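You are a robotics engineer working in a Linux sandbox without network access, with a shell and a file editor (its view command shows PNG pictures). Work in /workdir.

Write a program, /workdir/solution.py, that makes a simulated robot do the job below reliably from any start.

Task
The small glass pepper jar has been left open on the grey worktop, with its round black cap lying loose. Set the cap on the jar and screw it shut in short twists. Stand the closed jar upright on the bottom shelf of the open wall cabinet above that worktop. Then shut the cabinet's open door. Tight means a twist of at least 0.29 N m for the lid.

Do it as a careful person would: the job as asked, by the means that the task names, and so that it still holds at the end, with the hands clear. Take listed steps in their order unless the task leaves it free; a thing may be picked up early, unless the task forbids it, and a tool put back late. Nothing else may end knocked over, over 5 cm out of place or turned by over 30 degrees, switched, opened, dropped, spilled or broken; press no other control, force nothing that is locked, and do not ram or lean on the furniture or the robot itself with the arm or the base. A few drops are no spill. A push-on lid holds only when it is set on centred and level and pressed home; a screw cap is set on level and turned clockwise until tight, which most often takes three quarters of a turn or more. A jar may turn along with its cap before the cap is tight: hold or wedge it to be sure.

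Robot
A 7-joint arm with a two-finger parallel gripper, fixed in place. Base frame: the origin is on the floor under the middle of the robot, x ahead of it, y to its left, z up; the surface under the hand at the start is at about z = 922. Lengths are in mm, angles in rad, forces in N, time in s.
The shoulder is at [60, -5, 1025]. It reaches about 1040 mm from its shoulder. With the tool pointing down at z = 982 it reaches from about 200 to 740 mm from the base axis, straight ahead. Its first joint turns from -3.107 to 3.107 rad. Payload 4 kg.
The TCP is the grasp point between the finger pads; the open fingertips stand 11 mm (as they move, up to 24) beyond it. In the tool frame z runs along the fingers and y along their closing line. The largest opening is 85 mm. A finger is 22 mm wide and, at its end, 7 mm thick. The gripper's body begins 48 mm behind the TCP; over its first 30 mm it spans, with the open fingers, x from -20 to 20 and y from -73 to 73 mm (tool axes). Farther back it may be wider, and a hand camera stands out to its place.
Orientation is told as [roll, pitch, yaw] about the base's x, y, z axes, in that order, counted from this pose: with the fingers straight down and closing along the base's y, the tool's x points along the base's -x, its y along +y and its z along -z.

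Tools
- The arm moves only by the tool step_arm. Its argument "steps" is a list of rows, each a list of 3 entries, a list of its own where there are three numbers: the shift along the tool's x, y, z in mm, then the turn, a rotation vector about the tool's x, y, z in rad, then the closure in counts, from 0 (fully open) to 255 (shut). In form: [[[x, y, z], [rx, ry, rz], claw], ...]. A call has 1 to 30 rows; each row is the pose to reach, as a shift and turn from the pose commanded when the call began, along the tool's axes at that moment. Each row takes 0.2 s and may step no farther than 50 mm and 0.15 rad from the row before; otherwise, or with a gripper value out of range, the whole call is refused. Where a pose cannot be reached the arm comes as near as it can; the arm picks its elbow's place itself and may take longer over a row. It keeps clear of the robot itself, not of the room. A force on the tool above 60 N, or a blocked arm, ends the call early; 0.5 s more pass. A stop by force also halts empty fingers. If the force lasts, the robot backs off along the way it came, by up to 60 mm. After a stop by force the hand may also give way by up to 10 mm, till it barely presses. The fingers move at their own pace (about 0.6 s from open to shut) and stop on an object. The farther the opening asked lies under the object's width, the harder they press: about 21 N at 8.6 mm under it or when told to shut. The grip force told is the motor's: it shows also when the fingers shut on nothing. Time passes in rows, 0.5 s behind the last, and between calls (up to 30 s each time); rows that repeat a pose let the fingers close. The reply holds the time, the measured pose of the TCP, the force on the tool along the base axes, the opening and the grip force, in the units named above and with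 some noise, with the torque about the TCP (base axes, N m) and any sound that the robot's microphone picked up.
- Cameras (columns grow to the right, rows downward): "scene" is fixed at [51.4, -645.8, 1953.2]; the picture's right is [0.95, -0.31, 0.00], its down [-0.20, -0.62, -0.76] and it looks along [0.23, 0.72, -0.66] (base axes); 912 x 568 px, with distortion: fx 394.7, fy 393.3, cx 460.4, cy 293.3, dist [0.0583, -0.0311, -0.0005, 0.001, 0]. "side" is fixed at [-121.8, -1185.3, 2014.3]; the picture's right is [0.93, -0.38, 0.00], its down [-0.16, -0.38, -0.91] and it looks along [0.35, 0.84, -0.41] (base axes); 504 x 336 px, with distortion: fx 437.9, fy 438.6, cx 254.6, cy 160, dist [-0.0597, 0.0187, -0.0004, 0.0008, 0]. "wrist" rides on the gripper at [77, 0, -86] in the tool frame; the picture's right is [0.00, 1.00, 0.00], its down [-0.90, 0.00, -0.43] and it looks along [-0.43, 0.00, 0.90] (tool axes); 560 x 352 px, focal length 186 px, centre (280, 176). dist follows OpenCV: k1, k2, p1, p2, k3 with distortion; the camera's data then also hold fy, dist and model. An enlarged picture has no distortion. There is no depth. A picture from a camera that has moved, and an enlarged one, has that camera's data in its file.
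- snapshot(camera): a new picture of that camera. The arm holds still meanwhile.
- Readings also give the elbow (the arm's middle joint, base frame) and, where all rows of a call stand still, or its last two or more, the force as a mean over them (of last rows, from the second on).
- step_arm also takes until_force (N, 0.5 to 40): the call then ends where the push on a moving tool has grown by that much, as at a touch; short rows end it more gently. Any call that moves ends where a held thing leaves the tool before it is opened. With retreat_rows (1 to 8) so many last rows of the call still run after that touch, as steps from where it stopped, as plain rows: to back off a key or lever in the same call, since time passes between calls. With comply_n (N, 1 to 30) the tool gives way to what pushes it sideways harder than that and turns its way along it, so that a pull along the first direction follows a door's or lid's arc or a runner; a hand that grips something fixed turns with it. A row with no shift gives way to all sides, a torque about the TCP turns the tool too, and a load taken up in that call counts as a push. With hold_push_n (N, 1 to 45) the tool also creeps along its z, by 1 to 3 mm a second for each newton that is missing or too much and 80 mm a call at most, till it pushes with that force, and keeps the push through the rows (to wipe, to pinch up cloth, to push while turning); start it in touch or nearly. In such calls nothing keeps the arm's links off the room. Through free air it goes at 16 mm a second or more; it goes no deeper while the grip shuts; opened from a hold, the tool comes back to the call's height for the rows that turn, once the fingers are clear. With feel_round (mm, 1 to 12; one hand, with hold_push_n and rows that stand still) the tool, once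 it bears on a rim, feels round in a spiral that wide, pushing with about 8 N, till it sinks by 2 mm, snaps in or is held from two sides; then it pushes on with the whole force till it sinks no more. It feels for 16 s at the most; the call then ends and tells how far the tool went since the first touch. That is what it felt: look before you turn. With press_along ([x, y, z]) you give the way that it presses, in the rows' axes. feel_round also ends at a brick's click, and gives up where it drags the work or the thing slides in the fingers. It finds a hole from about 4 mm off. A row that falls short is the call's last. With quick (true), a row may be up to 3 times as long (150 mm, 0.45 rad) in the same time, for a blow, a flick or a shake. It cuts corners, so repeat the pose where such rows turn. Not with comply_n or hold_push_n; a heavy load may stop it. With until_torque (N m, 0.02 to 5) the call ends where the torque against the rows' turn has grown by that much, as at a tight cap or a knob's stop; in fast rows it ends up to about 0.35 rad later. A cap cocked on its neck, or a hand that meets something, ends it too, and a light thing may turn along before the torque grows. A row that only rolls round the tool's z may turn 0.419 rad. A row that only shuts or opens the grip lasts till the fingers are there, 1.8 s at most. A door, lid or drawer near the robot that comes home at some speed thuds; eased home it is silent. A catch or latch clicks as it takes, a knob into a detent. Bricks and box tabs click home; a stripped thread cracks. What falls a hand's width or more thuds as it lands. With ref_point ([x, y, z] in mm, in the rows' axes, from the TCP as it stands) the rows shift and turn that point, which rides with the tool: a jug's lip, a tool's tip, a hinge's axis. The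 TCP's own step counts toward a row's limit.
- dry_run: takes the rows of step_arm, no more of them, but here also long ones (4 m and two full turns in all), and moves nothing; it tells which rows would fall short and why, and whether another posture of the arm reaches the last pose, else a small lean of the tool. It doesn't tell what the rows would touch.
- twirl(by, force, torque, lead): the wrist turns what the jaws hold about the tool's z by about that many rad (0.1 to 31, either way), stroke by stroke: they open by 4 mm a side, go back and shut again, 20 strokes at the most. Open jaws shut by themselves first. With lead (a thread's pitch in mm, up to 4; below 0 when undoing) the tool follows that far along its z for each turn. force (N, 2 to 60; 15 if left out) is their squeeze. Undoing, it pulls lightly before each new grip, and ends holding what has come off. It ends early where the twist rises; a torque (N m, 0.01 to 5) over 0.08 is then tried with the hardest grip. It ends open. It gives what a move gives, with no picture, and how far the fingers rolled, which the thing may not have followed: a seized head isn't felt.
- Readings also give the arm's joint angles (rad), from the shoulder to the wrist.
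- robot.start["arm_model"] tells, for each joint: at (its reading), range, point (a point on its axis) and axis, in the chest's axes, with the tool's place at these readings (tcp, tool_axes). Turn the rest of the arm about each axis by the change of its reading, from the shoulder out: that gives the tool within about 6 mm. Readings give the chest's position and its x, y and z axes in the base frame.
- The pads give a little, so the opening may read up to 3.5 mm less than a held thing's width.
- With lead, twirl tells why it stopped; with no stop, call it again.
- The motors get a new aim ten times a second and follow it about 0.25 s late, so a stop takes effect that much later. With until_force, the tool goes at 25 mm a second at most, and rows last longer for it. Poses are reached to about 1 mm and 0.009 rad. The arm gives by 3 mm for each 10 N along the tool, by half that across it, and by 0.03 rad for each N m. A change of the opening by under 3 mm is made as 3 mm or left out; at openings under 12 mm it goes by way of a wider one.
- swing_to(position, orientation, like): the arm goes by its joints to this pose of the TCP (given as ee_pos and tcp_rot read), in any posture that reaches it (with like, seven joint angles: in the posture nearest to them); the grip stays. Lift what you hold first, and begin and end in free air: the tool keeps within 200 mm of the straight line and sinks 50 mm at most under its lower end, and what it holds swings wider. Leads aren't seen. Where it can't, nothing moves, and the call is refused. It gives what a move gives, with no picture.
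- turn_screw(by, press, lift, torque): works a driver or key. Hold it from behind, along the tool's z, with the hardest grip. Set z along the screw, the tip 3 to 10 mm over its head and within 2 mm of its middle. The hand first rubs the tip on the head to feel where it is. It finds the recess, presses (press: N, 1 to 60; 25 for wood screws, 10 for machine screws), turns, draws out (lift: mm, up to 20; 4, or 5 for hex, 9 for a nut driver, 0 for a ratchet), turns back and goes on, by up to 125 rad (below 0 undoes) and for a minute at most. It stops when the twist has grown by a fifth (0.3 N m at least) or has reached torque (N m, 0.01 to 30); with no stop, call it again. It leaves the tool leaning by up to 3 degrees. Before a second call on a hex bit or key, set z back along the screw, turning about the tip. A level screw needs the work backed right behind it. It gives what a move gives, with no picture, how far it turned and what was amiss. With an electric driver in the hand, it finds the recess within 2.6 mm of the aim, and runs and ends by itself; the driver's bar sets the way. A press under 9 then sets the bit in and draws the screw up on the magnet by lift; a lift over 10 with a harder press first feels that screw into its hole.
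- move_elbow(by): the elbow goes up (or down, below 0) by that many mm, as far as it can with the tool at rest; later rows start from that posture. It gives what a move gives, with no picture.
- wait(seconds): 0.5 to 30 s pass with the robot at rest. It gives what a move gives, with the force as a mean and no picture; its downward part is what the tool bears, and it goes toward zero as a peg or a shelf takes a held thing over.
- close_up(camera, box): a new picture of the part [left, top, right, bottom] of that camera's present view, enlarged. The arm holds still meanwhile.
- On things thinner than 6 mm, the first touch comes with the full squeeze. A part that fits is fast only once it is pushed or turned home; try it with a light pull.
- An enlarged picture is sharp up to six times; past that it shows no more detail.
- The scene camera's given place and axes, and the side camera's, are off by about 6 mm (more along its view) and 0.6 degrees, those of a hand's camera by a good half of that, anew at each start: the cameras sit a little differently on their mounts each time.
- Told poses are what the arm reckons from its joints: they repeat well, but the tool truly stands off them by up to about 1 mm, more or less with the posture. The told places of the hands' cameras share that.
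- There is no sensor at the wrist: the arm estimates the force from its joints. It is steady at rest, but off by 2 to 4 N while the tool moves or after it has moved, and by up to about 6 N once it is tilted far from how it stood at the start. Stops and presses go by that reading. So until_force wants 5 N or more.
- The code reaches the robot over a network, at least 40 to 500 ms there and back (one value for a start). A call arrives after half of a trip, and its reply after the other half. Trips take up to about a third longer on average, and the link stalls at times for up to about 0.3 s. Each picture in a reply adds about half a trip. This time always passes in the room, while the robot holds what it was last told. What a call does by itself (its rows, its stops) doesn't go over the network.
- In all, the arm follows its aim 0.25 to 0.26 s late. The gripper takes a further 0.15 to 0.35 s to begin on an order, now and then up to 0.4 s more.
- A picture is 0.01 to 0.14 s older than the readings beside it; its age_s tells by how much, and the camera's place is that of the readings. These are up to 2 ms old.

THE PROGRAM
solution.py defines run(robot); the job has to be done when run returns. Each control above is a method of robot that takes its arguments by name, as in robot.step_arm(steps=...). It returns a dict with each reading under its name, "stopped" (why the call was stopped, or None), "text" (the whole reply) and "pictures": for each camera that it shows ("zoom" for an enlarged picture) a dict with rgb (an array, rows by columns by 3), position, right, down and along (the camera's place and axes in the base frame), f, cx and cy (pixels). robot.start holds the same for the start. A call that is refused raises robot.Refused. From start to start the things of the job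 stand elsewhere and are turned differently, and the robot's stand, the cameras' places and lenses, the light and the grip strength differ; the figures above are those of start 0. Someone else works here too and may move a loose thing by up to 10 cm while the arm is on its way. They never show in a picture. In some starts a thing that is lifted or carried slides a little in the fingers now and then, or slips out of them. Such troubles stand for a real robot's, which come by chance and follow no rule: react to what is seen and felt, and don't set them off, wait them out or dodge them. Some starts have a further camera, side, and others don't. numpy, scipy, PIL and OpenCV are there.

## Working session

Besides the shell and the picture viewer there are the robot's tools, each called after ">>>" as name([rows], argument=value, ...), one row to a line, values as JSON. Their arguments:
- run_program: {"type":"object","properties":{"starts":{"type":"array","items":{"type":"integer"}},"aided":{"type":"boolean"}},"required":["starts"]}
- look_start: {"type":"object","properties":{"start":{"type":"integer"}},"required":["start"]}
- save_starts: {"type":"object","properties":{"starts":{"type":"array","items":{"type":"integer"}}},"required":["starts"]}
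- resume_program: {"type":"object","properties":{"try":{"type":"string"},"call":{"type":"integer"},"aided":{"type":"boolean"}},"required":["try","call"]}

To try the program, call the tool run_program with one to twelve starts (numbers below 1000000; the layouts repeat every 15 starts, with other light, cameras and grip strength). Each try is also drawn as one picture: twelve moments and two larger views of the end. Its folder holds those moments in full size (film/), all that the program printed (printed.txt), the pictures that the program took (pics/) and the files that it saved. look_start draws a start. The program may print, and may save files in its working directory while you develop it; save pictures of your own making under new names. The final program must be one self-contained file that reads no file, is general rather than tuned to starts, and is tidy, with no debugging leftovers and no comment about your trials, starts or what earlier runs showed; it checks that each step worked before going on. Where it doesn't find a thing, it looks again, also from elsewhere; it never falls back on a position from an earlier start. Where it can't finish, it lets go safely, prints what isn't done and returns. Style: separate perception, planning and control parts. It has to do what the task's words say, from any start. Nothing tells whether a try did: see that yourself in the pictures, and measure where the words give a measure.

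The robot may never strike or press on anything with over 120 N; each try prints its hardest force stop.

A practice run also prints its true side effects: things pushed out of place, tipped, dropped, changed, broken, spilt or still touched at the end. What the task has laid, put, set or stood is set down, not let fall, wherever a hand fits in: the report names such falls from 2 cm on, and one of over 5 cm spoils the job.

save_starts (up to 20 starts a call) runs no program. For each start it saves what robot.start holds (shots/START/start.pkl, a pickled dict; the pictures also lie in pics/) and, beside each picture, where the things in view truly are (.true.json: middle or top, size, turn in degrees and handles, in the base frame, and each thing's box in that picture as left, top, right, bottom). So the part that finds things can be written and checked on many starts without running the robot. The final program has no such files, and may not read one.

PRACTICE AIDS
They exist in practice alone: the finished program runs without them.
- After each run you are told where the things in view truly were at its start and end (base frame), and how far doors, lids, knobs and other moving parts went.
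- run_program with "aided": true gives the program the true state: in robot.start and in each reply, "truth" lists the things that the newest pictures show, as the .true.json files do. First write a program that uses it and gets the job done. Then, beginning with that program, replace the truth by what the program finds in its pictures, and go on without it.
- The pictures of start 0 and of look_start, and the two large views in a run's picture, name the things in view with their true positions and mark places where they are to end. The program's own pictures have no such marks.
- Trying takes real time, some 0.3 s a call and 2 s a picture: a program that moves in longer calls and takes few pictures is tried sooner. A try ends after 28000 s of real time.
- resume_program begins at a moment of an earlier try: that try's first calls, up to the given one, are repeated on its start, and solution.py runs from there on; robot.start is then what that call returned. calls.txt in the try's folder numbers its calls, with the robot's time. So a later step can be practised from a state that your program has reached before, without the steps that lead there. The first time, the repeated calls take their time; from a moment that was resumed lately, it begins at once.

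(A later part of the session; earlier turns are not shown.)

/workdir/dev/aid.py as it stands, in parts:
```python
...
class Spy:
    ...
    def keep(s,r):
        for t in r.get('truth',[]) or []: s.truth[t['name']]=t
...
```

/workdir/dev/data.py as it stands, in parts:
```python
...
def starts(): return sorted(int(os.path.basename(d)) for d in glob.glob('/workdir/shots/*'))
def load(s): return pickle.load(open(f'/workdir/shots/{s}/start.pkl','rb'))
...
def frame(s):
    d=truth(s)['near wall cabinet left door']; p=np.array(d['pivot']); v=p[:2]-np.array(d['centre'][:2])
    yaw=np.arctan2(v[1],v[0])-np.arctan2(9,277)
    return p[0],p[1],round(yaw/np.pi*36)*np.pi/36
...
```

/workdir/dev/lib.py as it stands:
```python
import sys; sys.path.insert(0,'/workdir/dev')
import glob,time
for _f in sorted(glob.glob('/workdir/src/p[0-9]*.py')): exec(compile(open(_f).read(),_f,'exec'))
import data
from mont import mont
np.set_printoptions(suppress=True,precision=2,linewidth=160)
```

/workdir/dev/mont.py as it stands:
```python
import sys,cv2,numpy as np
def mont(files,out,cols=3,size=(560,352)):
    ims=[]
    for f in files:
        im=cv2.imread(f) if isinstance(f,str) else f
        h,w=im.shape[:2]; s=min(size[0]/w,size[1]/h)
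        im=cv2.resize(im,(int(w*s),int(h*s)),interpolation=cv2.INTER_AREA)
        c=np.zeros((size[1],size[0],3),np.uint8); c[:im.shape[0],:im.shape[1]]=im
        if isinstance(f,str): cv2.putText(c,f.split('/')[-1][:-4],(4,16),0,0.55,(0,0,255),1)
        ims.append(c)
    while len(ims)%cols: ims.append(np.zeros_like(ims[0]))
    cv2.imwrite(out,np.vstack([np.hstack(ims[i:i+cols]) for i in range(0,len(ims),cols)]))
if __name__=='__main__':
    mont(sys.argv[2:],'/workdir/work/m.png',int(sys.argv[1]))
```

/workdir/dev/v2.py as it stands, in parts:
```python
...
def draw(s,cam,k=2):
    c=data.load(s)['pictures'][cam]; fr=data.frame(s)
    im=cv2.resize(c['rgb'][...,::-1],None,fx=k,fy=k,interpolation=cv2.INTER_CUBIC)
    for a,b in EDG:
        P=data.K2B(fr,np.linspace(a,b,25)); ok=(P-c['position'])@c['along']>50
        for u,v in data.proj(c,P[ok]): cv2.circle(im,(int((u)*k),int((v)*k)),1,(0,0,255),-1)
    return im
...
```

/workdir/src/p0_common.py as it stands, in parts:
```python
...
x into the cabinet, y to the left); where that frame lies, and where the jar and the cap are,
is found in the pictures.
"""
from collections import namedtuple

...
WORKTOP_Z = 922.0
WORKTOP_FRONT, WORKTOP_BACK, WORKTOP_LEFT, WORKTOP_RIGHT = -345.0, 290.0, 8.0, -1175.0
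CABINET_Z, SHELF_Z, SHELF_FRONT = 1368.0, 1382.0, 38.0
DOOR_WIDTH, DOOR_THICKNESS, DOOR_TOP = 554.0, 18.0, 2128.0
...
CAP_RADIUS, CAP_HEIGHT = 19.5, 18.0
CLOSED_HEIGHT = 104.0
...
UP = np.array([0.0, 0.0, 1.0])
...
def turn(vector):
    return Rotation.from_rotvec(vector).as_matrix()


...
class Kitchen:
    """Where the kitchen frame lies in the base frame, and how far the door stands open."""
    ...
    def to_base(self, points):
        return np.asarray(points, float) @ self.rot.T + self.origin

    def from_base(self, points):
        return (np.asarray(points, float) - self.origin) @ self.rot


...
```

View /workdir/work/m.png

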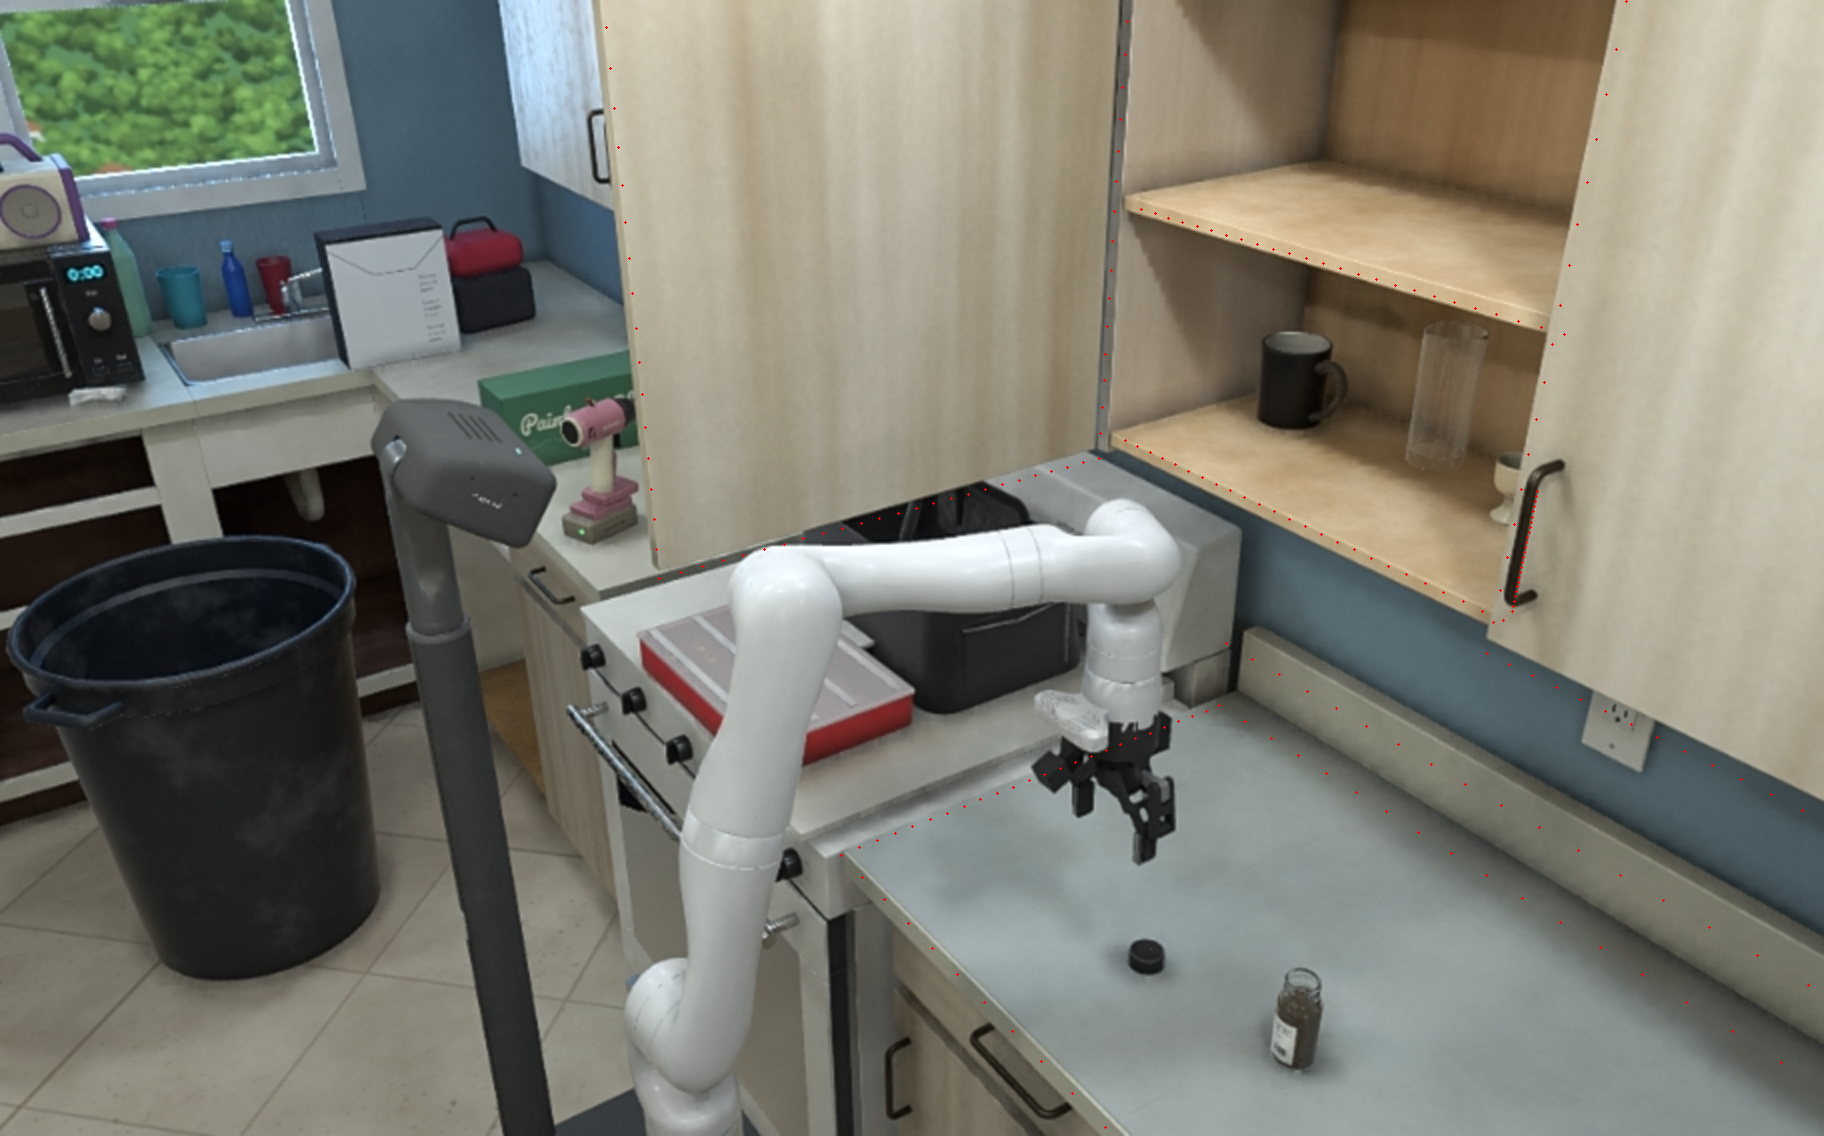

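```bash
cd /workdir && cat > src/p1_perception.py <<'E'
# ======================================================================================
# Perception
# ======================================================================================

class View:
    """A picture with its camera. A mount is the camera's shift and turn in its own axes."""

    def __init__(self, picture):
        self.rgb = np.ascontiguousarray(picture["rgb"], np.uint8)
        self.told_position = np.array(picture["position"], float)
        axes = np.array([picture[name] for name in ("right", "down", "along")], float).T
        self.told_axes = Rotation.from_matrix(axes).as_matrix()
        self.focal = np.array([picture["f"], picture.get("fy", picture["f"])], float)
        self.centre = np.array([picture["cx"], picture["cy"]], float) - 0.5
        self.distortion = picture.get("dist")
        self.size = np.array(self.rgb.shape[1::-1])
        self.remount(np.zeros(6))

    def remount(self, mount):
        self.position = self.told_position + self.told_axes @ mount[:3]
        self.axes = self.told_axes @ turn(mount[3:])
        return self

    def project(self, points):
        """Pixels of points, pixels to a mm there, and which points are in the picture."""
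        local = (points - self.position) @ self.axes
        depth = np.maximum(local[..., 2], 1.0)
        flat = local[..., :2] / depth[..., None]
        seen = (local[..., 2] > 20) & (np.abs(flat) < 0.65 * self.size / self.focal).all(-1) \
            if self.distortion is not None else local[..., 2] > 20
        if self.distortion is not None:
            square = np.minimum((flat ** 2).sum(-1, keepdims=True), 4)
            flat = flat * (1 + self.distortion[0] * square + self.distortion[1] * square ** 2)
        pixels = flat * self.focal + self.centre
        seen &= ((pixels > 2) & (pixels < self.size - 3)).all(-1)
        return pixels, self.focal[0] / depth, seen

    def at(self, image, pixels, *layer):
        """The values of an image of this view at the nearest pixels."""
        column, row = np.moveaxis(np.clip(pixels + 0.5, 0, self.size - 1).astype(int), -1, 0)
        return image[(*layer, row, column)]

    @cached_property
    def slopes(self):
        """Change of the colours' logarithms per pixel, to the right and downward."""
        tone = cv2.GaussianBlur(np.log(self.rgb.astype(np.float32) + 25), (0, 0), 1.0)
        return [cv2.Sobel(tone, cv2.CV_32F, dx, 1 - dx) / 8 for dx in (1, 0)]

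    @cached_property
    def edge_distances(self):
        """For twelve directions, each pixel's distance from an edge that runs so; then any."""
        right, down = self.slopes
        strongest = np.argmax(np.hypot(right, down), axis=2)[..., None]
        right, down = (np.take_along_axis(slope, strongest, 2)[..., 0] for slope in (right, down))
        level = max(4 * np.percentile(np.hypot(right, down), 25), 0.009)
        edges = cv2.Canny(*((1e4 * slope).astype(np.int16) for slope in (right, down)),
                          1e4 * level, 1.8e4 * level, L2gradient=True) > 0
        direction = np.arctan2(right, -down)
        masks = [edges & (np.abs(np.sin(direction - k * np.pi / 12)) < 0.25) for k in range(12)]
        return np.array([cv2.distanceTransform(np.uint8(~mask), cv2.DIST_L2, 5)
                         for mask in masks + [edges]])

    def edge_match(self, lines, tolerance):
        """For points along lines: 1 on an edge that runs their way, 0 a tolerance (mm) away."""
        pixels, scale, seen = self.project(lines)
        way = np.gradient(pixels, axis=-2)
        layer = np.rint(np.arctan2(way[..., 1], way[..., 0]) * 12 / np.pi).astype(int) % 12
        distance = self.at(self.edge_distances, pixels, layer)
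        return np.maximum(1 - distance / (1 + tolerance * scale), 0), seen
E
sed -i 's/^from collections import namedtuple/from collections import namedtuple\nfrom functools import cached_property/' src/p0_common.py
cat > dev/v3.py <<'E'
from lib import *
S=data.starts(); D={s:data.load(s) for s in S}; KK={s:Kitchen(*data.frame(s)) for s in S}
V={(s,n):View(D[s]['pictures'][n]) for s in S for n in D[s]['pictures']}
EDG=[[(-345,8,922),(-345,-900,922)],[(-345,8,922),(270,8,922)],[(290,8,922),(290,-1000,922)],[(300,8,1030),(300,-1000,1030)],
[(0,-18,1368),(-554,-18,1368)],[(-554,-9,1368),(-554,-9,2000)],[(0,-18,1368),(0,-18,2000)],
[(0,-556,1368),(0,-556,2000)],[(0,-556,1368),(0,-1110,1368)],[(38,-18,1382),(38,-540,1382)],[(38,-18,1650),(38,-540,1650)],[(-30,-590,1435),(-30,-590,1545)],[(-345,8,890),(-345,-900,890)]]
ims=[]
for a,b in EDG:
  for cams in (('scene','side'),('wrist',)):
    if cams==('wrist',) and a[2]!=922: continue
    L=np.linspace(a,b,24); ax=np.argmax(np.abs(np.subtract(a,b))); o=[i for i in range(3) if i!=ax]
    g=np.arange(-40,41,2.); G=np.zeros((len(g),len(g),3)); G[...,o[0]]=g[:,None]; G[...,o[1]]=g[None]
    tot=0;n=0
    for (s,nm),v in V.items():
        if nm not in cams: continue
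        m,seen=v.edge_match(KK[s].to_base(G[:,:,None]+L),10 if nm!='wrist' else 5); tot=tot+(m*seen).sum(-1); n=n+seen.sum(-1)
    sc=tot/np.maximum(n,1); i,j=np.unravel_index(sc.argmax(),sc.shape)
    print(a,b,cams,'best',G[i,j],sc.max().round(2),'at0',sc[20,20].round(2),'min',sc.min().round(2), sc[::2,20].round(2) if cams==('wrist',) else '')
E
cd dev && python3 v3.py
```

```text
(-345, 8, 922) (-345, -900, 922) ('scene', 'side') best [-2.  0. -6.] 0.64 at0 0.59 min 0.02 
(-345, 8, 922) (-345, -900, 922) ('wrist',) best [ 0.  0. -4.] 0.73 at0 0.71 min 0.0 [0.14 0.16 0.16 0.16 0.16 0.16 0.22 0.29 0.37 0.52 0.71 0.58 0.27 0.07 0.02 0.01 0.01 0.01 0.01 0.01 0.01]
(-345, 8, 922) (270, 8, 922) ('scene', 'side') best [ 0. 22.  6.] 0.5 at0 0.37 min 0.05 
(-345, 8, 922) (270, 8, 922) ('wrist',) best [ 0. 20. 16.] 0.4 at0 0.37 min 0.02 [0.02 0.02 0.02 0.03 0.03 0.04 0.09 0.18 0.27 0.33 0.37 0.29 0.23 0.19 0.22 0.28 0.31 0.34 0.35 0.37 0.37]
(290, 8, 922) (290, -1000, 922) ('scene', 'side') best [24.  0. -8.] 0.53 at0 0.41 min 0.04 
(290, 8, 922) (290, -1000, 922) ('wrist',) best [-40.   0.  26.] 0.13 at0 0.1 min 0.02 [0.09 0.08 0.07 0.06 0.06 0.07 0.07 0.08 0.08 0.09 0.1  0.1  0.11 0.11 0.11 0.11 0.11 0.11 0.11 0.1  0.09]
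(300, 8, 1030) (300, -1000, 1030) ('scene', 'side') best [ 34.   0. -18.] 0.48 at0 0.39 min 0.04 
(0, -18, 1368) (-554, -18, 1368) ('scene', 'side') best [ 0. 12. -4.] 0.47 at0 0.44 min 0.02 
(-554, -9, 1368) (-554, -9, 2000) ('scene', 'side') best [ 0. -2.  0.] 0.55 at0 0.55 min 0.02 
(0, -18, 1368) (0, -18, 2000) ('scene', 'side') best [18. 14.  0.] 0.66 at0 0.58 min 0.01 
(0, -556, 1368) (0, -556, 2000) ('scene', 'side') best [2. 4. 0.] 0.52 at0 0.52 min 0.05 
(0, -556, 1368) (0, -1110, 1368) ('scene', 'side') best [2. 0. 4.] 0.61 at0 0.57 min 0.02 
(38, -18, 1382) (38, -540, 1382) ('scene', 'side') best [ -8.   0. -12.] 0.55 at0 0.29 min 0.04 
(38, -18, 1650) (38, -540, 1650) ('scene', 'side') best [-14.   0.  -2.] 0.58 at0 0.39 min 0.05 
(-30, -590, 1435) (-30, -590, 1545) ('scene', 'side') best [4. 6. 0.] 0.69 at0 0.67 min 0.1 
(-345, 8, 890) (-345, -900, 890) ('scene', 'side') best [-2.  0. 26.] 0.64 at0 0.61 min 0.02 
```

```bash
cd /workdir && cat > src/p1b_kitchen.py <<'E'


def lines(ends, count):
    ends = np.array(ends, float)
    return np.linspace(ends[:, 0], ends[:, 1], count, axis=1)


# Straight edges in the kitchen frame, and lines across the worktop that are free of edges.
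WORKTOP_EDGES = lines([[(WORKTOP_FRONT, 0, WORKTOP_Z), (WORKTOP_FRONT, -300, WORKTOP_Z)],
                       [(WORKTOP_FRONT, -300, WORKTOP_Z), (WORKTOP_FRONT, -800, WORKTOP_Z)],
                       [(-335, WORKTOP_LEFT, WORKTOP_Z), (-100, WORKTOP_LEFT, WORKTOP_Z)],
                       [(-80, WORKTOP_LEFT, WORKTOP_Z), (260, WORKTOP_LEFT, WORKTOP_Z)]], 10)
ROOM_EDGES = lines([[(305, 0, WORKTOP_Z), (305, -1000, WORKTOP_Z)],
                    [(322, 0, 1022), (322, -1000, 1022)],
                    [(10, -10, CABINET_Z), (10, -10, 1900)],
                    [(0, -556, CABINET_Z), (0, -556, 1900)],
                    [(0, -556, CABINET_Z), (0, -1110, CABINET_Z)],
                    [(22, -30, SHELF_Z), (22, -500, SHELF_Z)],
                    [(25, -30, 1650), (25, -500, 1650)],
                    [(-30, -590, 1445), (-30, -590, 1535)]], 10)
WORKTOP_INSIDE = lines([[(-315, -22, WORKTOP_Z), (-315, -700, WORKTOP_Z)],
                        [(-315, -22, WORKTOP_Z), (0, -22, WORKTOP_Z)]], 10)
DOOR_EDGES = lines([[(20, -9, CABINET_Z), (DOOR_WIDTH, -9, CABINET_Z)],
                    [(DOOR_WIDTH, -9, CABINET_Z), (DOOR_WIDTH, -9, 1900)]], 20)


def placed(points, places):
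    """Points of the kitchen frame in the base frame, for each place (x, y, yaw) of that frame."""
    rots = turn(np.outer(places[:, 2], UP))
    origins = np.c_[places[:, :2], np.zeros(len(places))]
    return np.einsum("nij,lpj->nlpi", rots, points) + origins[:, None, None]


def kitchen_scores(views, places, tolerance):
    """How well the furniture's edges fit the pictures, for each place of the kitchen frame."""
    scores = np.zeros(len(places))
    for first in range(0, len(places), 4000):
        some, score = places[first:first + 4000], scores[first:first + 4000]
        edges = placed(np.vstack([WORKTOP_EDGES, ROOM_EDGES]), some)
        inside = placed(WORKTOP_INSIDE, some)
        for view in views:
            if view.distortion is None:
                match, seen = view.edge_match(edges[:, :len(WORKTOP_EDGES)], tolerance)
                score += 2 * ((match - 0.15) * seen).sum((1, 2))
                pixels, scale, seen = view.project(inside)
                score -= ((view.at(view.edge_distances[-1], pixels) < 12 * scale) & seen).sum((1, 2))
            else:
                match, seen = view.edge_match(edges, max(tolerance, 25))
                score += ((match - 0.3) * seen).sum((1, 2))
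    return scores


def refine_kitchen(views, place):
    """The best place of the kitchen frame near a given one, and its score."""
    steps = np.mgrid[-3:4, -3:4, -3:4].reshape(3, -1).T
    pivot = np.array([[[-200.0, -300.0, 0.0]]])
    for step, tolerance in ((8, 18), (3, 8), (1, 5)):
        places = place + steps * [step, step, step / 700]
        places[:, :2] += (placed(pivot, place[None]) - placed(pivot, places * [0, 0, 1] + place * [1, 1, 0]))[:, 0, 0, :2]
        scores = kitchen_scores(views, places, tolerance)
        place = places[np.argmax(scores)]
    return place, scores.max()


def search_kitchen(views):
    """The place of the kitchen frame, among all that have the robot stand before the worktop."""
    stands = np.mgrid[-1000:-500:25, -900:200:25, -1.6:1.6:0.05].reshape(3, -1).T
    origins = -(turn(np.outer(stands[:, 2], UP)) @ (stands * [1, 1, 0])[..., None])[..., 0]
    places = np.c_[origins[:, :2], stands[:, 2]]
    scores, found = kitchen_scores(views, places, 40), []
    for _ in range(6):
        best = np.argmax(scores)
        found.append(refine_kitchen(views, places[best]))
        scores[(np.abs(places - places[best]) < [45, 45, 0.12]).all(1)] = -np.inf
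    return max(found, key=lambda pair: pair[1])
E
cat > dev/v4.py <<'E'
from lib import *
import sys
for s in data.starts()[int(sys.argv[1])::2]:
    P=data.load(s)['pictures']; V={n:View(P[n]) for n in P}; fr=np.array(data.frame(s)); out=[]
    for cams in (('wrist',),('scene',),('wrist','scene'),('wrist','scene','side')):
        t=time.time(); p,sc=search_kitchen([V[n] for n in cams])
        e=Kitchen(*fr).from_base(Kitchen(*p).to_base([0,-300,0]))-[0,-300,0]
        out.append('%4d %4d %5.1f sc%3d'%(e[0],e[1],np.degrees(p[2]-fr[2]),sc))
    print('%5d'%s,' | '.join(out),round(time.time()-t,1),flush=True)
E
cd dev && (OMP_NUM_THREADS=1 python3 v4.py 0 > ../work/o0.txt & OMP_NUM_THREADS=1 python3 v4.py 1 > ../work/o1.txt; wait; sort -n ../work/o0.txt ../work/o1.txt)
```

```text
    0    0  -14  -0.6 sc 34 |   -3    0   0.5 sc 63 |   -2  -10   0.2 sc 98 |   -2  -10   0.2 sc146 3.7
    1    2   -2  -0.2 sc 51 |   17   -3   0.1 sc 68 |    2   -2  -0.2 sc111 |    2   -2  -0.2 sc163 3.7
    2    1    2   0.7 sc 45 |   15   24  -0.5 sc 62 |    7    1   0.0 sc 98 |    5    0   0.2 sc153 3.6
    3    1    1   0.2 sc 47 |  -32  -23  -0.0 sc 57 |  -17    1   0.3 sc 87 |    0    1   0.1 sc134 3.5
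    4   -4   -8  -0.0 sc 45 |   -3    9   1.5 sc 52 |   -2    1   0.6 sc 92 |   -4    0  -0.2 sc135 3.5
    5    1   -4   0.4 sc 45 |  -17   -9   0.2 sc 61 |    0   -3   0.6 sc 82 |    1   -2   0.4 sc126 3.6
    6    4   -5   1.0 sc 35 |   21   17   0.7 sc 60 |    3   -3   0.6 sc 82 |    2   -5   0.0 sc125 3.6
    7    0   -1  -0.2 sc 46 |   -8   -5   0.7 sc 60 |    0   -1  -0.2 sc 97 |    0    0   0.2 sc137 3.6
    8    0   -7  -0.1 sc 46 |   10   -2   0.4 sc 61 |    5   -7  -0.1 sc104 |    5   -7  -0.1 sc125 3.6
    9    0    7  -0.2 sc 44 |  -14   22   1.3 sc 51 |   -8    6  -0.1 sc 87 |   -8    6  -0.1 sc140 3.6
   10   -1    5   0.2 sc 48 |    4   -8  -0.4 sc 61 |    0    4   0.2 sc 90 |   -1    5   0.2 sc122 3.6
   11   -3    3   1.0 sc 35 |   -4   -7   0.0 sc 54 |   -4    0   0.2 sc 88 |   -1    0  -0.2 sc131 3.6
   12    0    1   1.7 sc 38 |   21   38  -0.3 sc 67 |    1    2   0.3 sc 91 |   -4    2   0.4 sc113 3.5
   13   -2    7  -0.2 sc 52 |    5   13   0.2 sc 56 |   -1    9   0.1 sc 99 |    0    8   0.1 sc143 3.6
   14   -2    0   0.2 sc 49 |    2   10   0.4 sc 60 |   -2    0   0.2 sc103 |   -2    0   0.2 sc147 3.7
   15    4   -8   0.2 sc 38 |   10   23   0.8 sc 56 |    8   16   0.6 sc 82 |    4   15   0.1 sc 92 3.7
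   16    0    2   0.2 sc 56 |   -6    0  -0.1 sc 62 |    0    2   0.2 sc109 |    0    3   0.3 sc162 3.7
   17   -2   -1   0.3 sc 50 |   10  -25  -1.1 sc 49 |   -2   -1   0.3 sc 79 |   -2   -1   0.3 sc119 3.7
   18   -5   16  -0.2 sc 42 |   14   28   1.5 sc 56 |    0   17  -0.2 sc 82 |   -5    0  -0.2 sc125 3.7
   19   -6    1  -0.0 sc 42 |  -13    6   0.6 sc 61 |   -6   -7  -0.3 sc 98 |   -6   -7  -0.3 sc149 3.8
   20    2   -1   0.0 sc 47 |  -10   10  -0.1 sc 58 |    0   -1  -0.2 sc 88 |    0   -1  -0.2 sc116 3.7
   21    0    9   0.5 sc 38 |    8   -3  -0.3 sc 56 |   -2    3   0.2 sc 79 |   -1    2  -0.1 sc134 3.7
   22    4  -11   0.0 sc 50 |   16  -34  -0.7 sc 59 |    7  -11  -0.2 sc 87 |    7  -11  -0.2 sc124 3.8
   23   -5  -11   0.0 sc 42 |    4  -18   0.6 sc 32 |   -2   -8   0.3 sc 70 |   -2   -8   0.3 sc109 3.7
   24   -1    0   0.1 sc 44 |   -2   23  -1.0 sc 35 |   -1    0   0.1 sc 72 |    0    2   0.7 sc121 3.7
   25    8    1   0.1 sc 47 |   16  -15  -0.6 sc 58 |   11    1   0.5 sc 94 |    8    1   0.1 sc128 3.8
   26   -4   -6   1.1 sc 36 |  -18  -17   0.4 sc 54 |   -6   -9   0.2 sc 93 |   -6   -7   0.3 sc 96 3.7
   27   -1    4   0.4 sc 39 |   -4    0   0.5 sc 60 |   -1    4   0.4 sc 97 |   -1    4   0.6 sc149 3.7
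   28   -1  -12   0.0 sc 48 |    5    6  -0.3 sc 60 |   -1  -10   0.0 sc 98 |   -1  -10   0.0 sc139 3.6
   29    0   -3   0.1 sc 45 |   -2   -1  -0.4 sc 64 |    0   -3   0.1 sc107 |    0   -3   0.1 sc148 3.5
 1000    0   -5  -0.1 sc 50 |   10   33  -0.1 sc 60 |    0   -5   0.0 sc 93 |    0   24  -0.1 sc134 3.6
 2001   -2   -3   0.3 sc 37 |   14    6  -0.4 sc 64 |    0   -4   0.6 sc 89 |    0   -2   0.6 sc130 3.8
 3002    3   -9  -0.5 sc 41 |    8   29   1.2 sc 61 |    2   -7  -0.2 sc 83 |    3   24   0.3 sc134 3.8
 4003    0   -5  -0.1 sc 42 |   -4    3   0.3 sc 64 |    0   -4  -0.2 sc 99 |    0   -4  -0.1 sc150 3.8
 5004    0    3  -0.1 sc 45 |   -6    0   1.7 sc 53 |   -8    3   0.1 sc 89 |   -1    3   0.0 sc135 3.6
```

```bash
cd /workdir && cat > src/p1c_things.py <<'E'


def solid(*rings):
    """Points on a convex solid of revolution, given by rings of (radius, height)."""
    round_ = np.linspace(0, 2 * np.pi, 90, endpoint=False)
    return np.vstack([np.c_[r * np.cos(round_), r * np.sin(round_), np.full(90, z)] for r, z in rings])


CAP = [solid((19.5, 0), (19.5, 16), (19.1, 17.2), (18, 18))]
JAR_BODY = solid((19, 0), (21.5, 3), (21.5, 72), (19, 79))
OPEN_JAR = [JAR_BODY, solid((17, 82), (17, 100))]
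CLOSED_JAR = [JAR_BODY, CAP[0] + (CLOSED_HEIGHT - CAP_HEIGHT) * UP]


def outline(view, shape, place, spacing):
    """Points of a shape that lie on its outline in a view, and the outward normals there."""
    hulls, points, normals = [], [], []
    for part in shape:
        pixels, scale, _ = view.project(part + place)
        loop = cv2.convexHull(np.float32(pixels), returnPoints=False)[:, 0]
        loop = np.r_[loop, loop[0]]
        sides = np.diff(pixels[loop], axis=0)
        run = np.r_[0, np.cumsum(np.linalg.norm(sides, axis=1))]
        marks = np.arange(0, run[-1], max(spacing * scale.mean(), run[-1] / 200))
        points.append(np.column_stack([np.interp(marks, run, column) for column in part[loop].T]))
        side = sides[np.searchsorted(run, marks, "right") - 1]
        normals.append(side[:, ::-1] * [1, -1] / np.linalg.norm(side, axis=1, keepdims=True))
        hulls.append(np.float32(pixels[loop]))
    owners = np.concatenate([np.full(len(some), k) for k, some in enumerate(points)])
    points, normals = np.vstack(points), np.vstack(normals)
    outside = [all(k == owner or cv2.pointPolygonTest(hull, tuple(pixel), False) < 0
                   for k, hull in enumerate(hulls))
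               for owner, pixel in zip(owners, view.project(points + place)[0])]
    return points[outside], normals[outside]


def outermost_edges(view, pixels, normals, reach):
    """The outermost crisp edge within reach of each pixel along its normal, and if there is one."""
    offsets = np.arange(np.ceil(reach) + 1, -np.ceil(reach) - 1.1, -0.5)
    columns, rows = np.float32(pixels.T[..., None] + normals.T[..., None] * offsets)
    right, down = (cv2.remap(slope, columns, rows, cv2.INTER_LINEAR) for slope in view.slopes)
    slope = np.abs((right * normals[:, :1, None] + down * normals[:, 1:, None]).mean(2))
    before, middle, after = slope[:, :-2], slope[:, 1:-1], slope[:, 2:]
    peaks = (middle > before) & (middle >= after) & (middle > np.maximum(0.3 * middle.max(1, keepdims=True), 0.03))
    first = np.arange(len(pixels)), np.argmax(peaks, axis=1)
    bend = np.minimum(before[first] - 2 * middle[first] + after[first], -1e-9)
    offset = offsets[1:-1][first[1]] - 0.25 * np.clip((before[first] - after[first]) / bend, -1, 1)
    return pixels + offset[:, None] * normals, peaks.any(1)
E
cat > dev/pl.py <<'E'
from lib import *
import json
def pic(run,name):
    f=f'/workdir/runs/{run}/pics/{name}'; d=json.load(open(f+'.json')); d['rgb']=cv2.imread(f+'.png')[...,::-1]; return d
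def zooms(run): return sorted(f.split('/')[-1][:-4] for f in glob.glob(f'/workdir/runs/{run}/pics/*_zoom.png'))
def show(v,shape,place,reach=None,k=1):
    im=cv2.resize(v.rgb[...,::-1].copy(),None,fx=k,fy=k,interpolation=cv2.INTER_CUBIC); pts,n=outline(v,shape,place,2); px,sc,seen=v.project(pts+place)
    for p in px: cv2.circle(im,tuple(((p+0.5)*k*16-8).astype(int)),16,(0,0,255),-1,cv2.LINE_AA,4)
    if reach:
        e,ok=outermost_edges(v,px,n,reach*sc.mean())
        for p in e[ok]: cv2.circle(im,tuple(((p+0.5)*k*16-8).astype(int)),16,(0,255,0),-1,cv2.LINE_AA,4)
    return im
E
cat > dev/v5.py <<'E'
from pl import *
for run in ('019_start7','019_start1','014_start3'):
    print(run,zooms(run)); print(''.join(l[:150]+'\n' for l in open(f'/workdir/runs/{run}/log.txt') if 'close_up' in l))
print({k:v for k,v in pic('019_start7','030_zoom').items() if k!='rgb'},{k:v for k,v in pic('019_start7','029_wrist').items() if k!='rgb'})
E
cd dev; python3 v5.py; grep -n close_up ../runs/019_start7/calls.txt | head -3
```

```text
019_start7 ['014_zoom', '030_zoom', '034_zoom', '039_zoom', '043_zoom', '050_zoom', '082_zoom', '112_zoom', '130_zoom', '140_zoom']
10 take_jar/locate_jar/zoom close_up wrist ('spice jar', [578.0, -199.0, 972.0], 141.0, 0) ('lid', [550.0, -100.0, 931.0], 0.0, 0) 90.0

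23 take_cap/locate_cap/zoom close_up wrist ('spice jar', [560.0, -240.0, 972.0], 137.0, 0) ('lid', [550.0, -100.0, 931.0], 0.0, 0) 90.0

26 take_cap/locate_cap/zoom close_up wrist ('spice jar', [560.0, -240.0, 972.0], 137.0, 0) ('lid', [550.0, -100.0, 931.0], 0.0, 0) 90.0

30 take_cap/locate_cap/zoom close_up wrist ('spice jar', [560.0, -240.0, 972.0], 137.0, 0) ('lid', [550.0, -100.0, 931.0], 0.0, 0) 90.0

33 take_cap/locate_cap/zoom close_up wrist ('spice jar', [560.0, -240.0, 972.0], 137.0, 0) ('lid', [550.0, -100.0, 931.0], 0.0, 0) 90.0

39 set_cap_on/locate_neck/zoom close_up wrist ('spice jar', [560.0, -240.0, 972.0], 137.0, 0) ('lid', [561.0, -239.0, 1091.0], 15.0, 0) 90.0

63 tighten_cap/locate_closed/zoom close_up wrist ('spice jar', [561.0, -240.0, 972.0], 122.0, 0) ('lid', [561.0, -240.0, 1017.0], 119.0, 0) 90.0

90 tighten_cap/locate_closed/zoom close_up wrist ('spice jar', [565.0, -243.0, 972.0], 69.0, 0) ('lid', [565.0, -243.0, 1017.0], 51.0, 0) 90.0

106 tighten_cap/locate_closed/zoom close_up wrist ('spice jar', [566.0, -247.0, 972.0], 2.0, 0) ('lid', [566.0, -247.0, 1017.0], -16.0, 0) 90.0

114 take_jar/locate_jar/zoom close_up wrist ('spice jar', [567.0, -247.0, 972.0], 2.0, 0) ('lid', [567.0, -247.0, 1017.0], -16.0, 0) 90.0


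019_start1 ['010_zoom', '027_zoom', '031_zoom', '036_zoom', '040_zoom', '047_zoom', '078_zoom', '109_zoom', '127_zoom', '137_zoom']
8 take_jar/locate_jar/zoom close_up wrist ('spice jar', [709.0, -438.0, 972.0], -138.0, 0) ('lid', [600.0, -150.0, 931.0], 0.0, 0) 90.0

21 take_cap/locate_cap/zoom close_up wrist ('spice jar', [521.0, -303.0, 972.0], -137.0, 0) ('lid', [600.0, -150.0, 931.0], 0.0, 0) 90.0

24 take_cap/locate_cap/zoom close_up wrist ('spice jar', [521.0, -303.0, 972.0], -137.0, 0) ('lid', [600.0, -150.0, 931.0], 0.0, 0) 90.0

28 take_cap/locate_cap/zoom close_up wrist ('spice jar', [521.0, -303.0, 972.0], -137.0, 0) ('lid', [600.0, -150.0, 931.0], 0.0, 0) 90.0

31 take_cap/locate_cap/zoom close_up wrist ('spice jar', [521.0, -303.0, 972.0], -137.0, 0) ('lid', [600.0, -150.0, 931.0], 0.0, 0) 90.0

37 set_cap_on/locate_neck/zoom close_up wrist ('spice jar', [521.0, -303.0, 972.0], -137.0, 0) ('lid', [520.0, -304.0, 1092.0], 10.0, 0) 90.0

61 tighten_cap/locate_closed/zoom close_up wrist ('spice jar', [521.0, -303.0, 972.0], -151.0, 0) ('lid', [521.0, -303.0, 1017.0], 115.0, 0) 90.0

88 tighten_cap/locate_closed/zoom close_up wrist ('spice jar', [526.0, -306.0, 972.0], 154.0, 0) ('lid', [526.0, -306.0, 1017.0], 47.0, 0) 90.0

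104 tighten_cap/locate_closed/zoom close_up wrist ('spice jar', [527.0, -312.0, 972.0], 87.0, 0) ('lid', [527.0, -312.0, 1017.0], -21.0, 0) 90.0

112 take_jar/locate_jar/zoom close_up wrist ('spice jar', [527.0, -312.0, 972.0], 87.0, 0) ('lid', [527.0, -312.0, 1017.0], -21.0, 0) 90.0


014_start3 ['017_zoom', '034_zoom', '038_zoom', '042_zoom', '045_zoom', '056_zoom']
12 take_jar/locate_jar/zoom close_up wrist ('spice jar', [510.0, -523.0, 972.0], 37.0, 0) ('lid', [389.0, -460.0, 931.0], -45.0, 0) 90.0

25 take_cap/locate_cap/zoom close_up wrist ('spice jar', [489.0, -353.0, 972.0], 46.0, 0) ('lid', [389.0, -460.0, 931.0], -45.0, 0) 90.0

28 take_cap/locate_cap/zoom close_up wrist ('spice jar', [489.0, -353.0, 972.0], 46.0, 0) ('lid', [389.0, -460.0, 931.0], -45.0, 0) 90.0

31 take_cap/locate_cap/zoom close_up wrist ('spice jar', [489.0, -353.0, 972.0], 46.0, 0) ('lid', [389.0, -460.0, 931.0], -45.0, 0) 90.0

34 take_cap/locate_cap/zoom close_up wrist ('spice jar', [489.0, -353.0, 972.0], 46.0, 0) ('lid', [389.0, -460.0, 931.0], -45.0, 0) 90.0

43 set_cap_on/locate_neck/zoom close_up wrist ('spice jar', [489.0, -353.0, 972.0], 46.0, 0) ('lid', [489.0, -354.0, 1092.0], -2.0, 1) 90.0


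{'position': [625.2, -116.0, 1140.6], 'right': [-0.1977, -0.9802, -0.0032], 'down': [-0.8866, 0.1774, 0.4271], 'along': [-0.4182, 0.0873, -0.9041], 'f': 870.6, 'cx': 282.3, 'cy': 258.1, 'age_s': 0.021} {'position': [625.3, -116.0, 1140.6], 'right': [-0.1977, -0.9802, -0.0032], 'down': [-0.8865, 0.1773, 0.4272], 'along': [-0.4182, 0.0873, -0.9041], 'f': 185.5, 'cx': 280.0, 'cy': 176.0, 'age_s': 0.046}
10:10 26.3 s close_up
23:23 50.3 s close_up
26:26 55.3 s close_up
```

```bash
cd /workdir && cat >> src/p1c_things.py <<'E'


MOUNT_SPREAD = np.array([3.0, 3.0, 4.5, 0.006, 0.006, 0.006])


def fit_outline(views, shape, place, mount, spread, keep=None):
    """Fit a shape's outline to close views. Gives its place, the mount and the share that fits.

    The spread tells how far place (three numbers) and mount (six) may be off; 0 holds one fixed.
    keep picks the points of the outline that can be seen.
    """
    guess, change = np.r_[place, mount], np.zeros(9)
    for reach in (6.0, 3.0, 1.5, 1.0):
        state, marks, count = guess + change * spread, [], 0
        for view in views:
            points, normals = outline(view.remount(state[3:]), shape, state[:3], 1.2)
            pixels, scale, seen = view.project(points + state[:3])
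            if keep is not None:
                seen &= keep(view, points + state[:3])
            edges, found = outermost_edges(view, pixels, normals, reach * scale.mean())
            found &= seen
            marks.append((view, points[found], normals[found] / scale[found, None], edges[found]))
            count += seen.sum()

        def misfit(change):
            state = guess + change * spread
            gaps = [((view.remount(state[3:]).project(points + state[:3])[0] - edges) * normals).sum(1)
                    for view, points, normals, edges in marks]
            return np.concatenate(gaps)

        soft = reach / 5
        change = optimize.least_squares(
            lambda change: np.r_[np.sign(misfit(change)) * soft * np.sqrt(np.log1p((misfit(change) / soft) ** 2)), 0.5 * change],
            change, diff_step=None, x_scale=1.0).x
    state = guess + change * spread
    fit_outline.res=misfit(change)
    return state[:3], state[3:], (np.abs(misfit(change)) < 0.6).sum() / max(count, 1)
E
cat > dev/v6.py <<'E'
from pl import *
R={'019_start7':(['030','034','039','043'],(550,-100),[('014',(578,-199),OPEN_JAR),('050',(560,-240),OPEN_JAR),('082',(561,-240),CLOSED_JAR),('140',(567,-247),CLOSED_JAR)]),
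'019_start1':(['027','031','036','040'],(600,-150),[('010',(709,-438),OPEN_JAR),('047',(521,-303),OPEN_JAR),('078',(521,-303),CLOSED_JAR),('137',(527,-312),CLOSED_JAR)]),
'014_start3':(['034','038','042','045'],(389,-460),[('017',(510,-523),OPEN_JAR),('056',(489,-353),OPEN_JAR)])}
if __name__=='__main__':
  ims=[]
  for run,(zs,c,others) in R.items():
    V=[View(pic(run,z+'_zoom')) for z in zs]; c=np.array([*c,922.])
    for v in V:
        p,m,q=fit_outline([v],CAP,c,np.zeros(6),np.r_[20,20,0,np.zeros(6)]); print(' single',p-c,q.round(2),fit_outline.res.mean().round(2))
    t=time.time(); p,m,q=fit_outline(V,CAP,c,np.zeros(6),np.r_[20,20,0,MOUNT_SPREAD]); print(run,p-c,m[:3],np.degrees(m[3:]),q,fit_outline.res.mean().round(2),fit_outline.res.std().round(2),time.time()-t)
    for v in V:
        p1,_,q=fit_outline([v],CAP,c,m,np.r_[20,20,0,np.zeros(6)]); print(' single',p1-c,q.round(2),fit_outline.res.mean().round(2))
    ims.append(show(V[3].remount(m),CAP,p,1))
    for z,j,sh in others:
        v=View(pic(run,z+'_zoom')); j=np.array([*j,922.])
        p1,_,q=fit_outline([v],sh,j,m,np.r_[20,20,0,np.zeros(6)]); print(' jar',z,p1-j,q.round(2),fit_outline.res.mean().round(2)); ims.append(show(v.remount(m),sh,j,2)[:,100:460])
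  mont(ims[1:5]+ims[6:10],'/workdir/work/m.png',4,(500,490))
E
cd dev; python3 v6.py
```

```text
 single [ 0.56 -2.29  0.  ] 0.98 0.04
 single [ 1.23 -1.22  0.  ] 0.97 0.03
 single [-0.91 -1.22  0.  ] 0.99 0.01
 single [ 0.33 -1.99  0.  ] 0.99 -0.04
019_start7 [ 0.32 -1.15  0.  ] [-0.44 -0.47  0.08] [-0.21 -0.16 -0.04] 0.969626168224299 0.02 0.25 0.15795302391052246
 single [ 0.4  -1.16  0.  ] 0.98 0.05
 single [ 0.2  -1.21  0.  ] 0.97 0.03
 single [ 0.11 -1.08  0.  ] 0.98 0.01
 single [ 0.38 -1.11  0.  ] 0.99 -0.04
 jar 014 [ 1.3  -0.27  0.  ] 0.61 -0.17
 jar 050 [ 1.33 -1.11  0.  ] 0.71 -0.0
 jar 082 [ 0.09 -1.03  0.  ] 0.78 -0.1
 jar 140 [-2.54 -0.79  0.  ] 0.64 -0.01
 single [ 0.11 -1.92  0.  ] 0.69 0.35
 single [2.32 0.17 0.  ] 0.58 0.39
 single [-2.03  0.29  0.  ] 0.66 0.41
 single [-0.34 -1.48  0.  ] 0.49 0.42
019_start1 [0.14 0.39 0.  ] [-1.38 -0.74 -3.7 ] [-0.32 -0.17 -0.06] 0.9626168224299065 0.02 0.26 0.14577341079711914
 single [0.2  0.35 0.  ] 0.95 0.07
 single [0.03 0.36 0.  ] 0.99 0.05
 single [-0.02  0.47  0.  ] 0.98 0.05
 single [0.18 0.42 0.  ] 0.95 -0.02
 jar 010 [-0.96  0.18  0.  ] 0.67 -0.35
 jar 047 [0.57 0.68 0.  ] 0.74 -0.17
 jar 078 [0.06 0.5  0.  ] 0.9 -0.05
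 jar 137 [-4.55 -1.1   0.  ] 0.71 0.13
 single [-1.25  1.73  0.  ] 0.92 0.13
 single [-0.96 -0.86  0.  ] 0.93 0.18
 single [1.51 2.22 0.  ] 0.93 0.17
 single [-0.76  2.01  0.  ] 0.96 0.1
014_start3 [0.59 0.46 0.  ] [ 0.63 -2.32 -2.25] [-0.14 -0.3  -0.13] 0.9415887850467289 0.02 0.28 0.16030597686767578
 single [0.48 0.47 0.  ] 0.98 0.05
 single [0.68 0.42 0.  ] 0.96 0.08
 single [0.72 0.27 0.  ] 0.97 0.06
 single [0.61 0.51 0.  ] 0.96 -0.08
 jar 017 [0.55 0.35 0.  ] 0.63 -0.42
 jar 056 [ 0.14 -0.13  0.  ] 0.69 0.07
```

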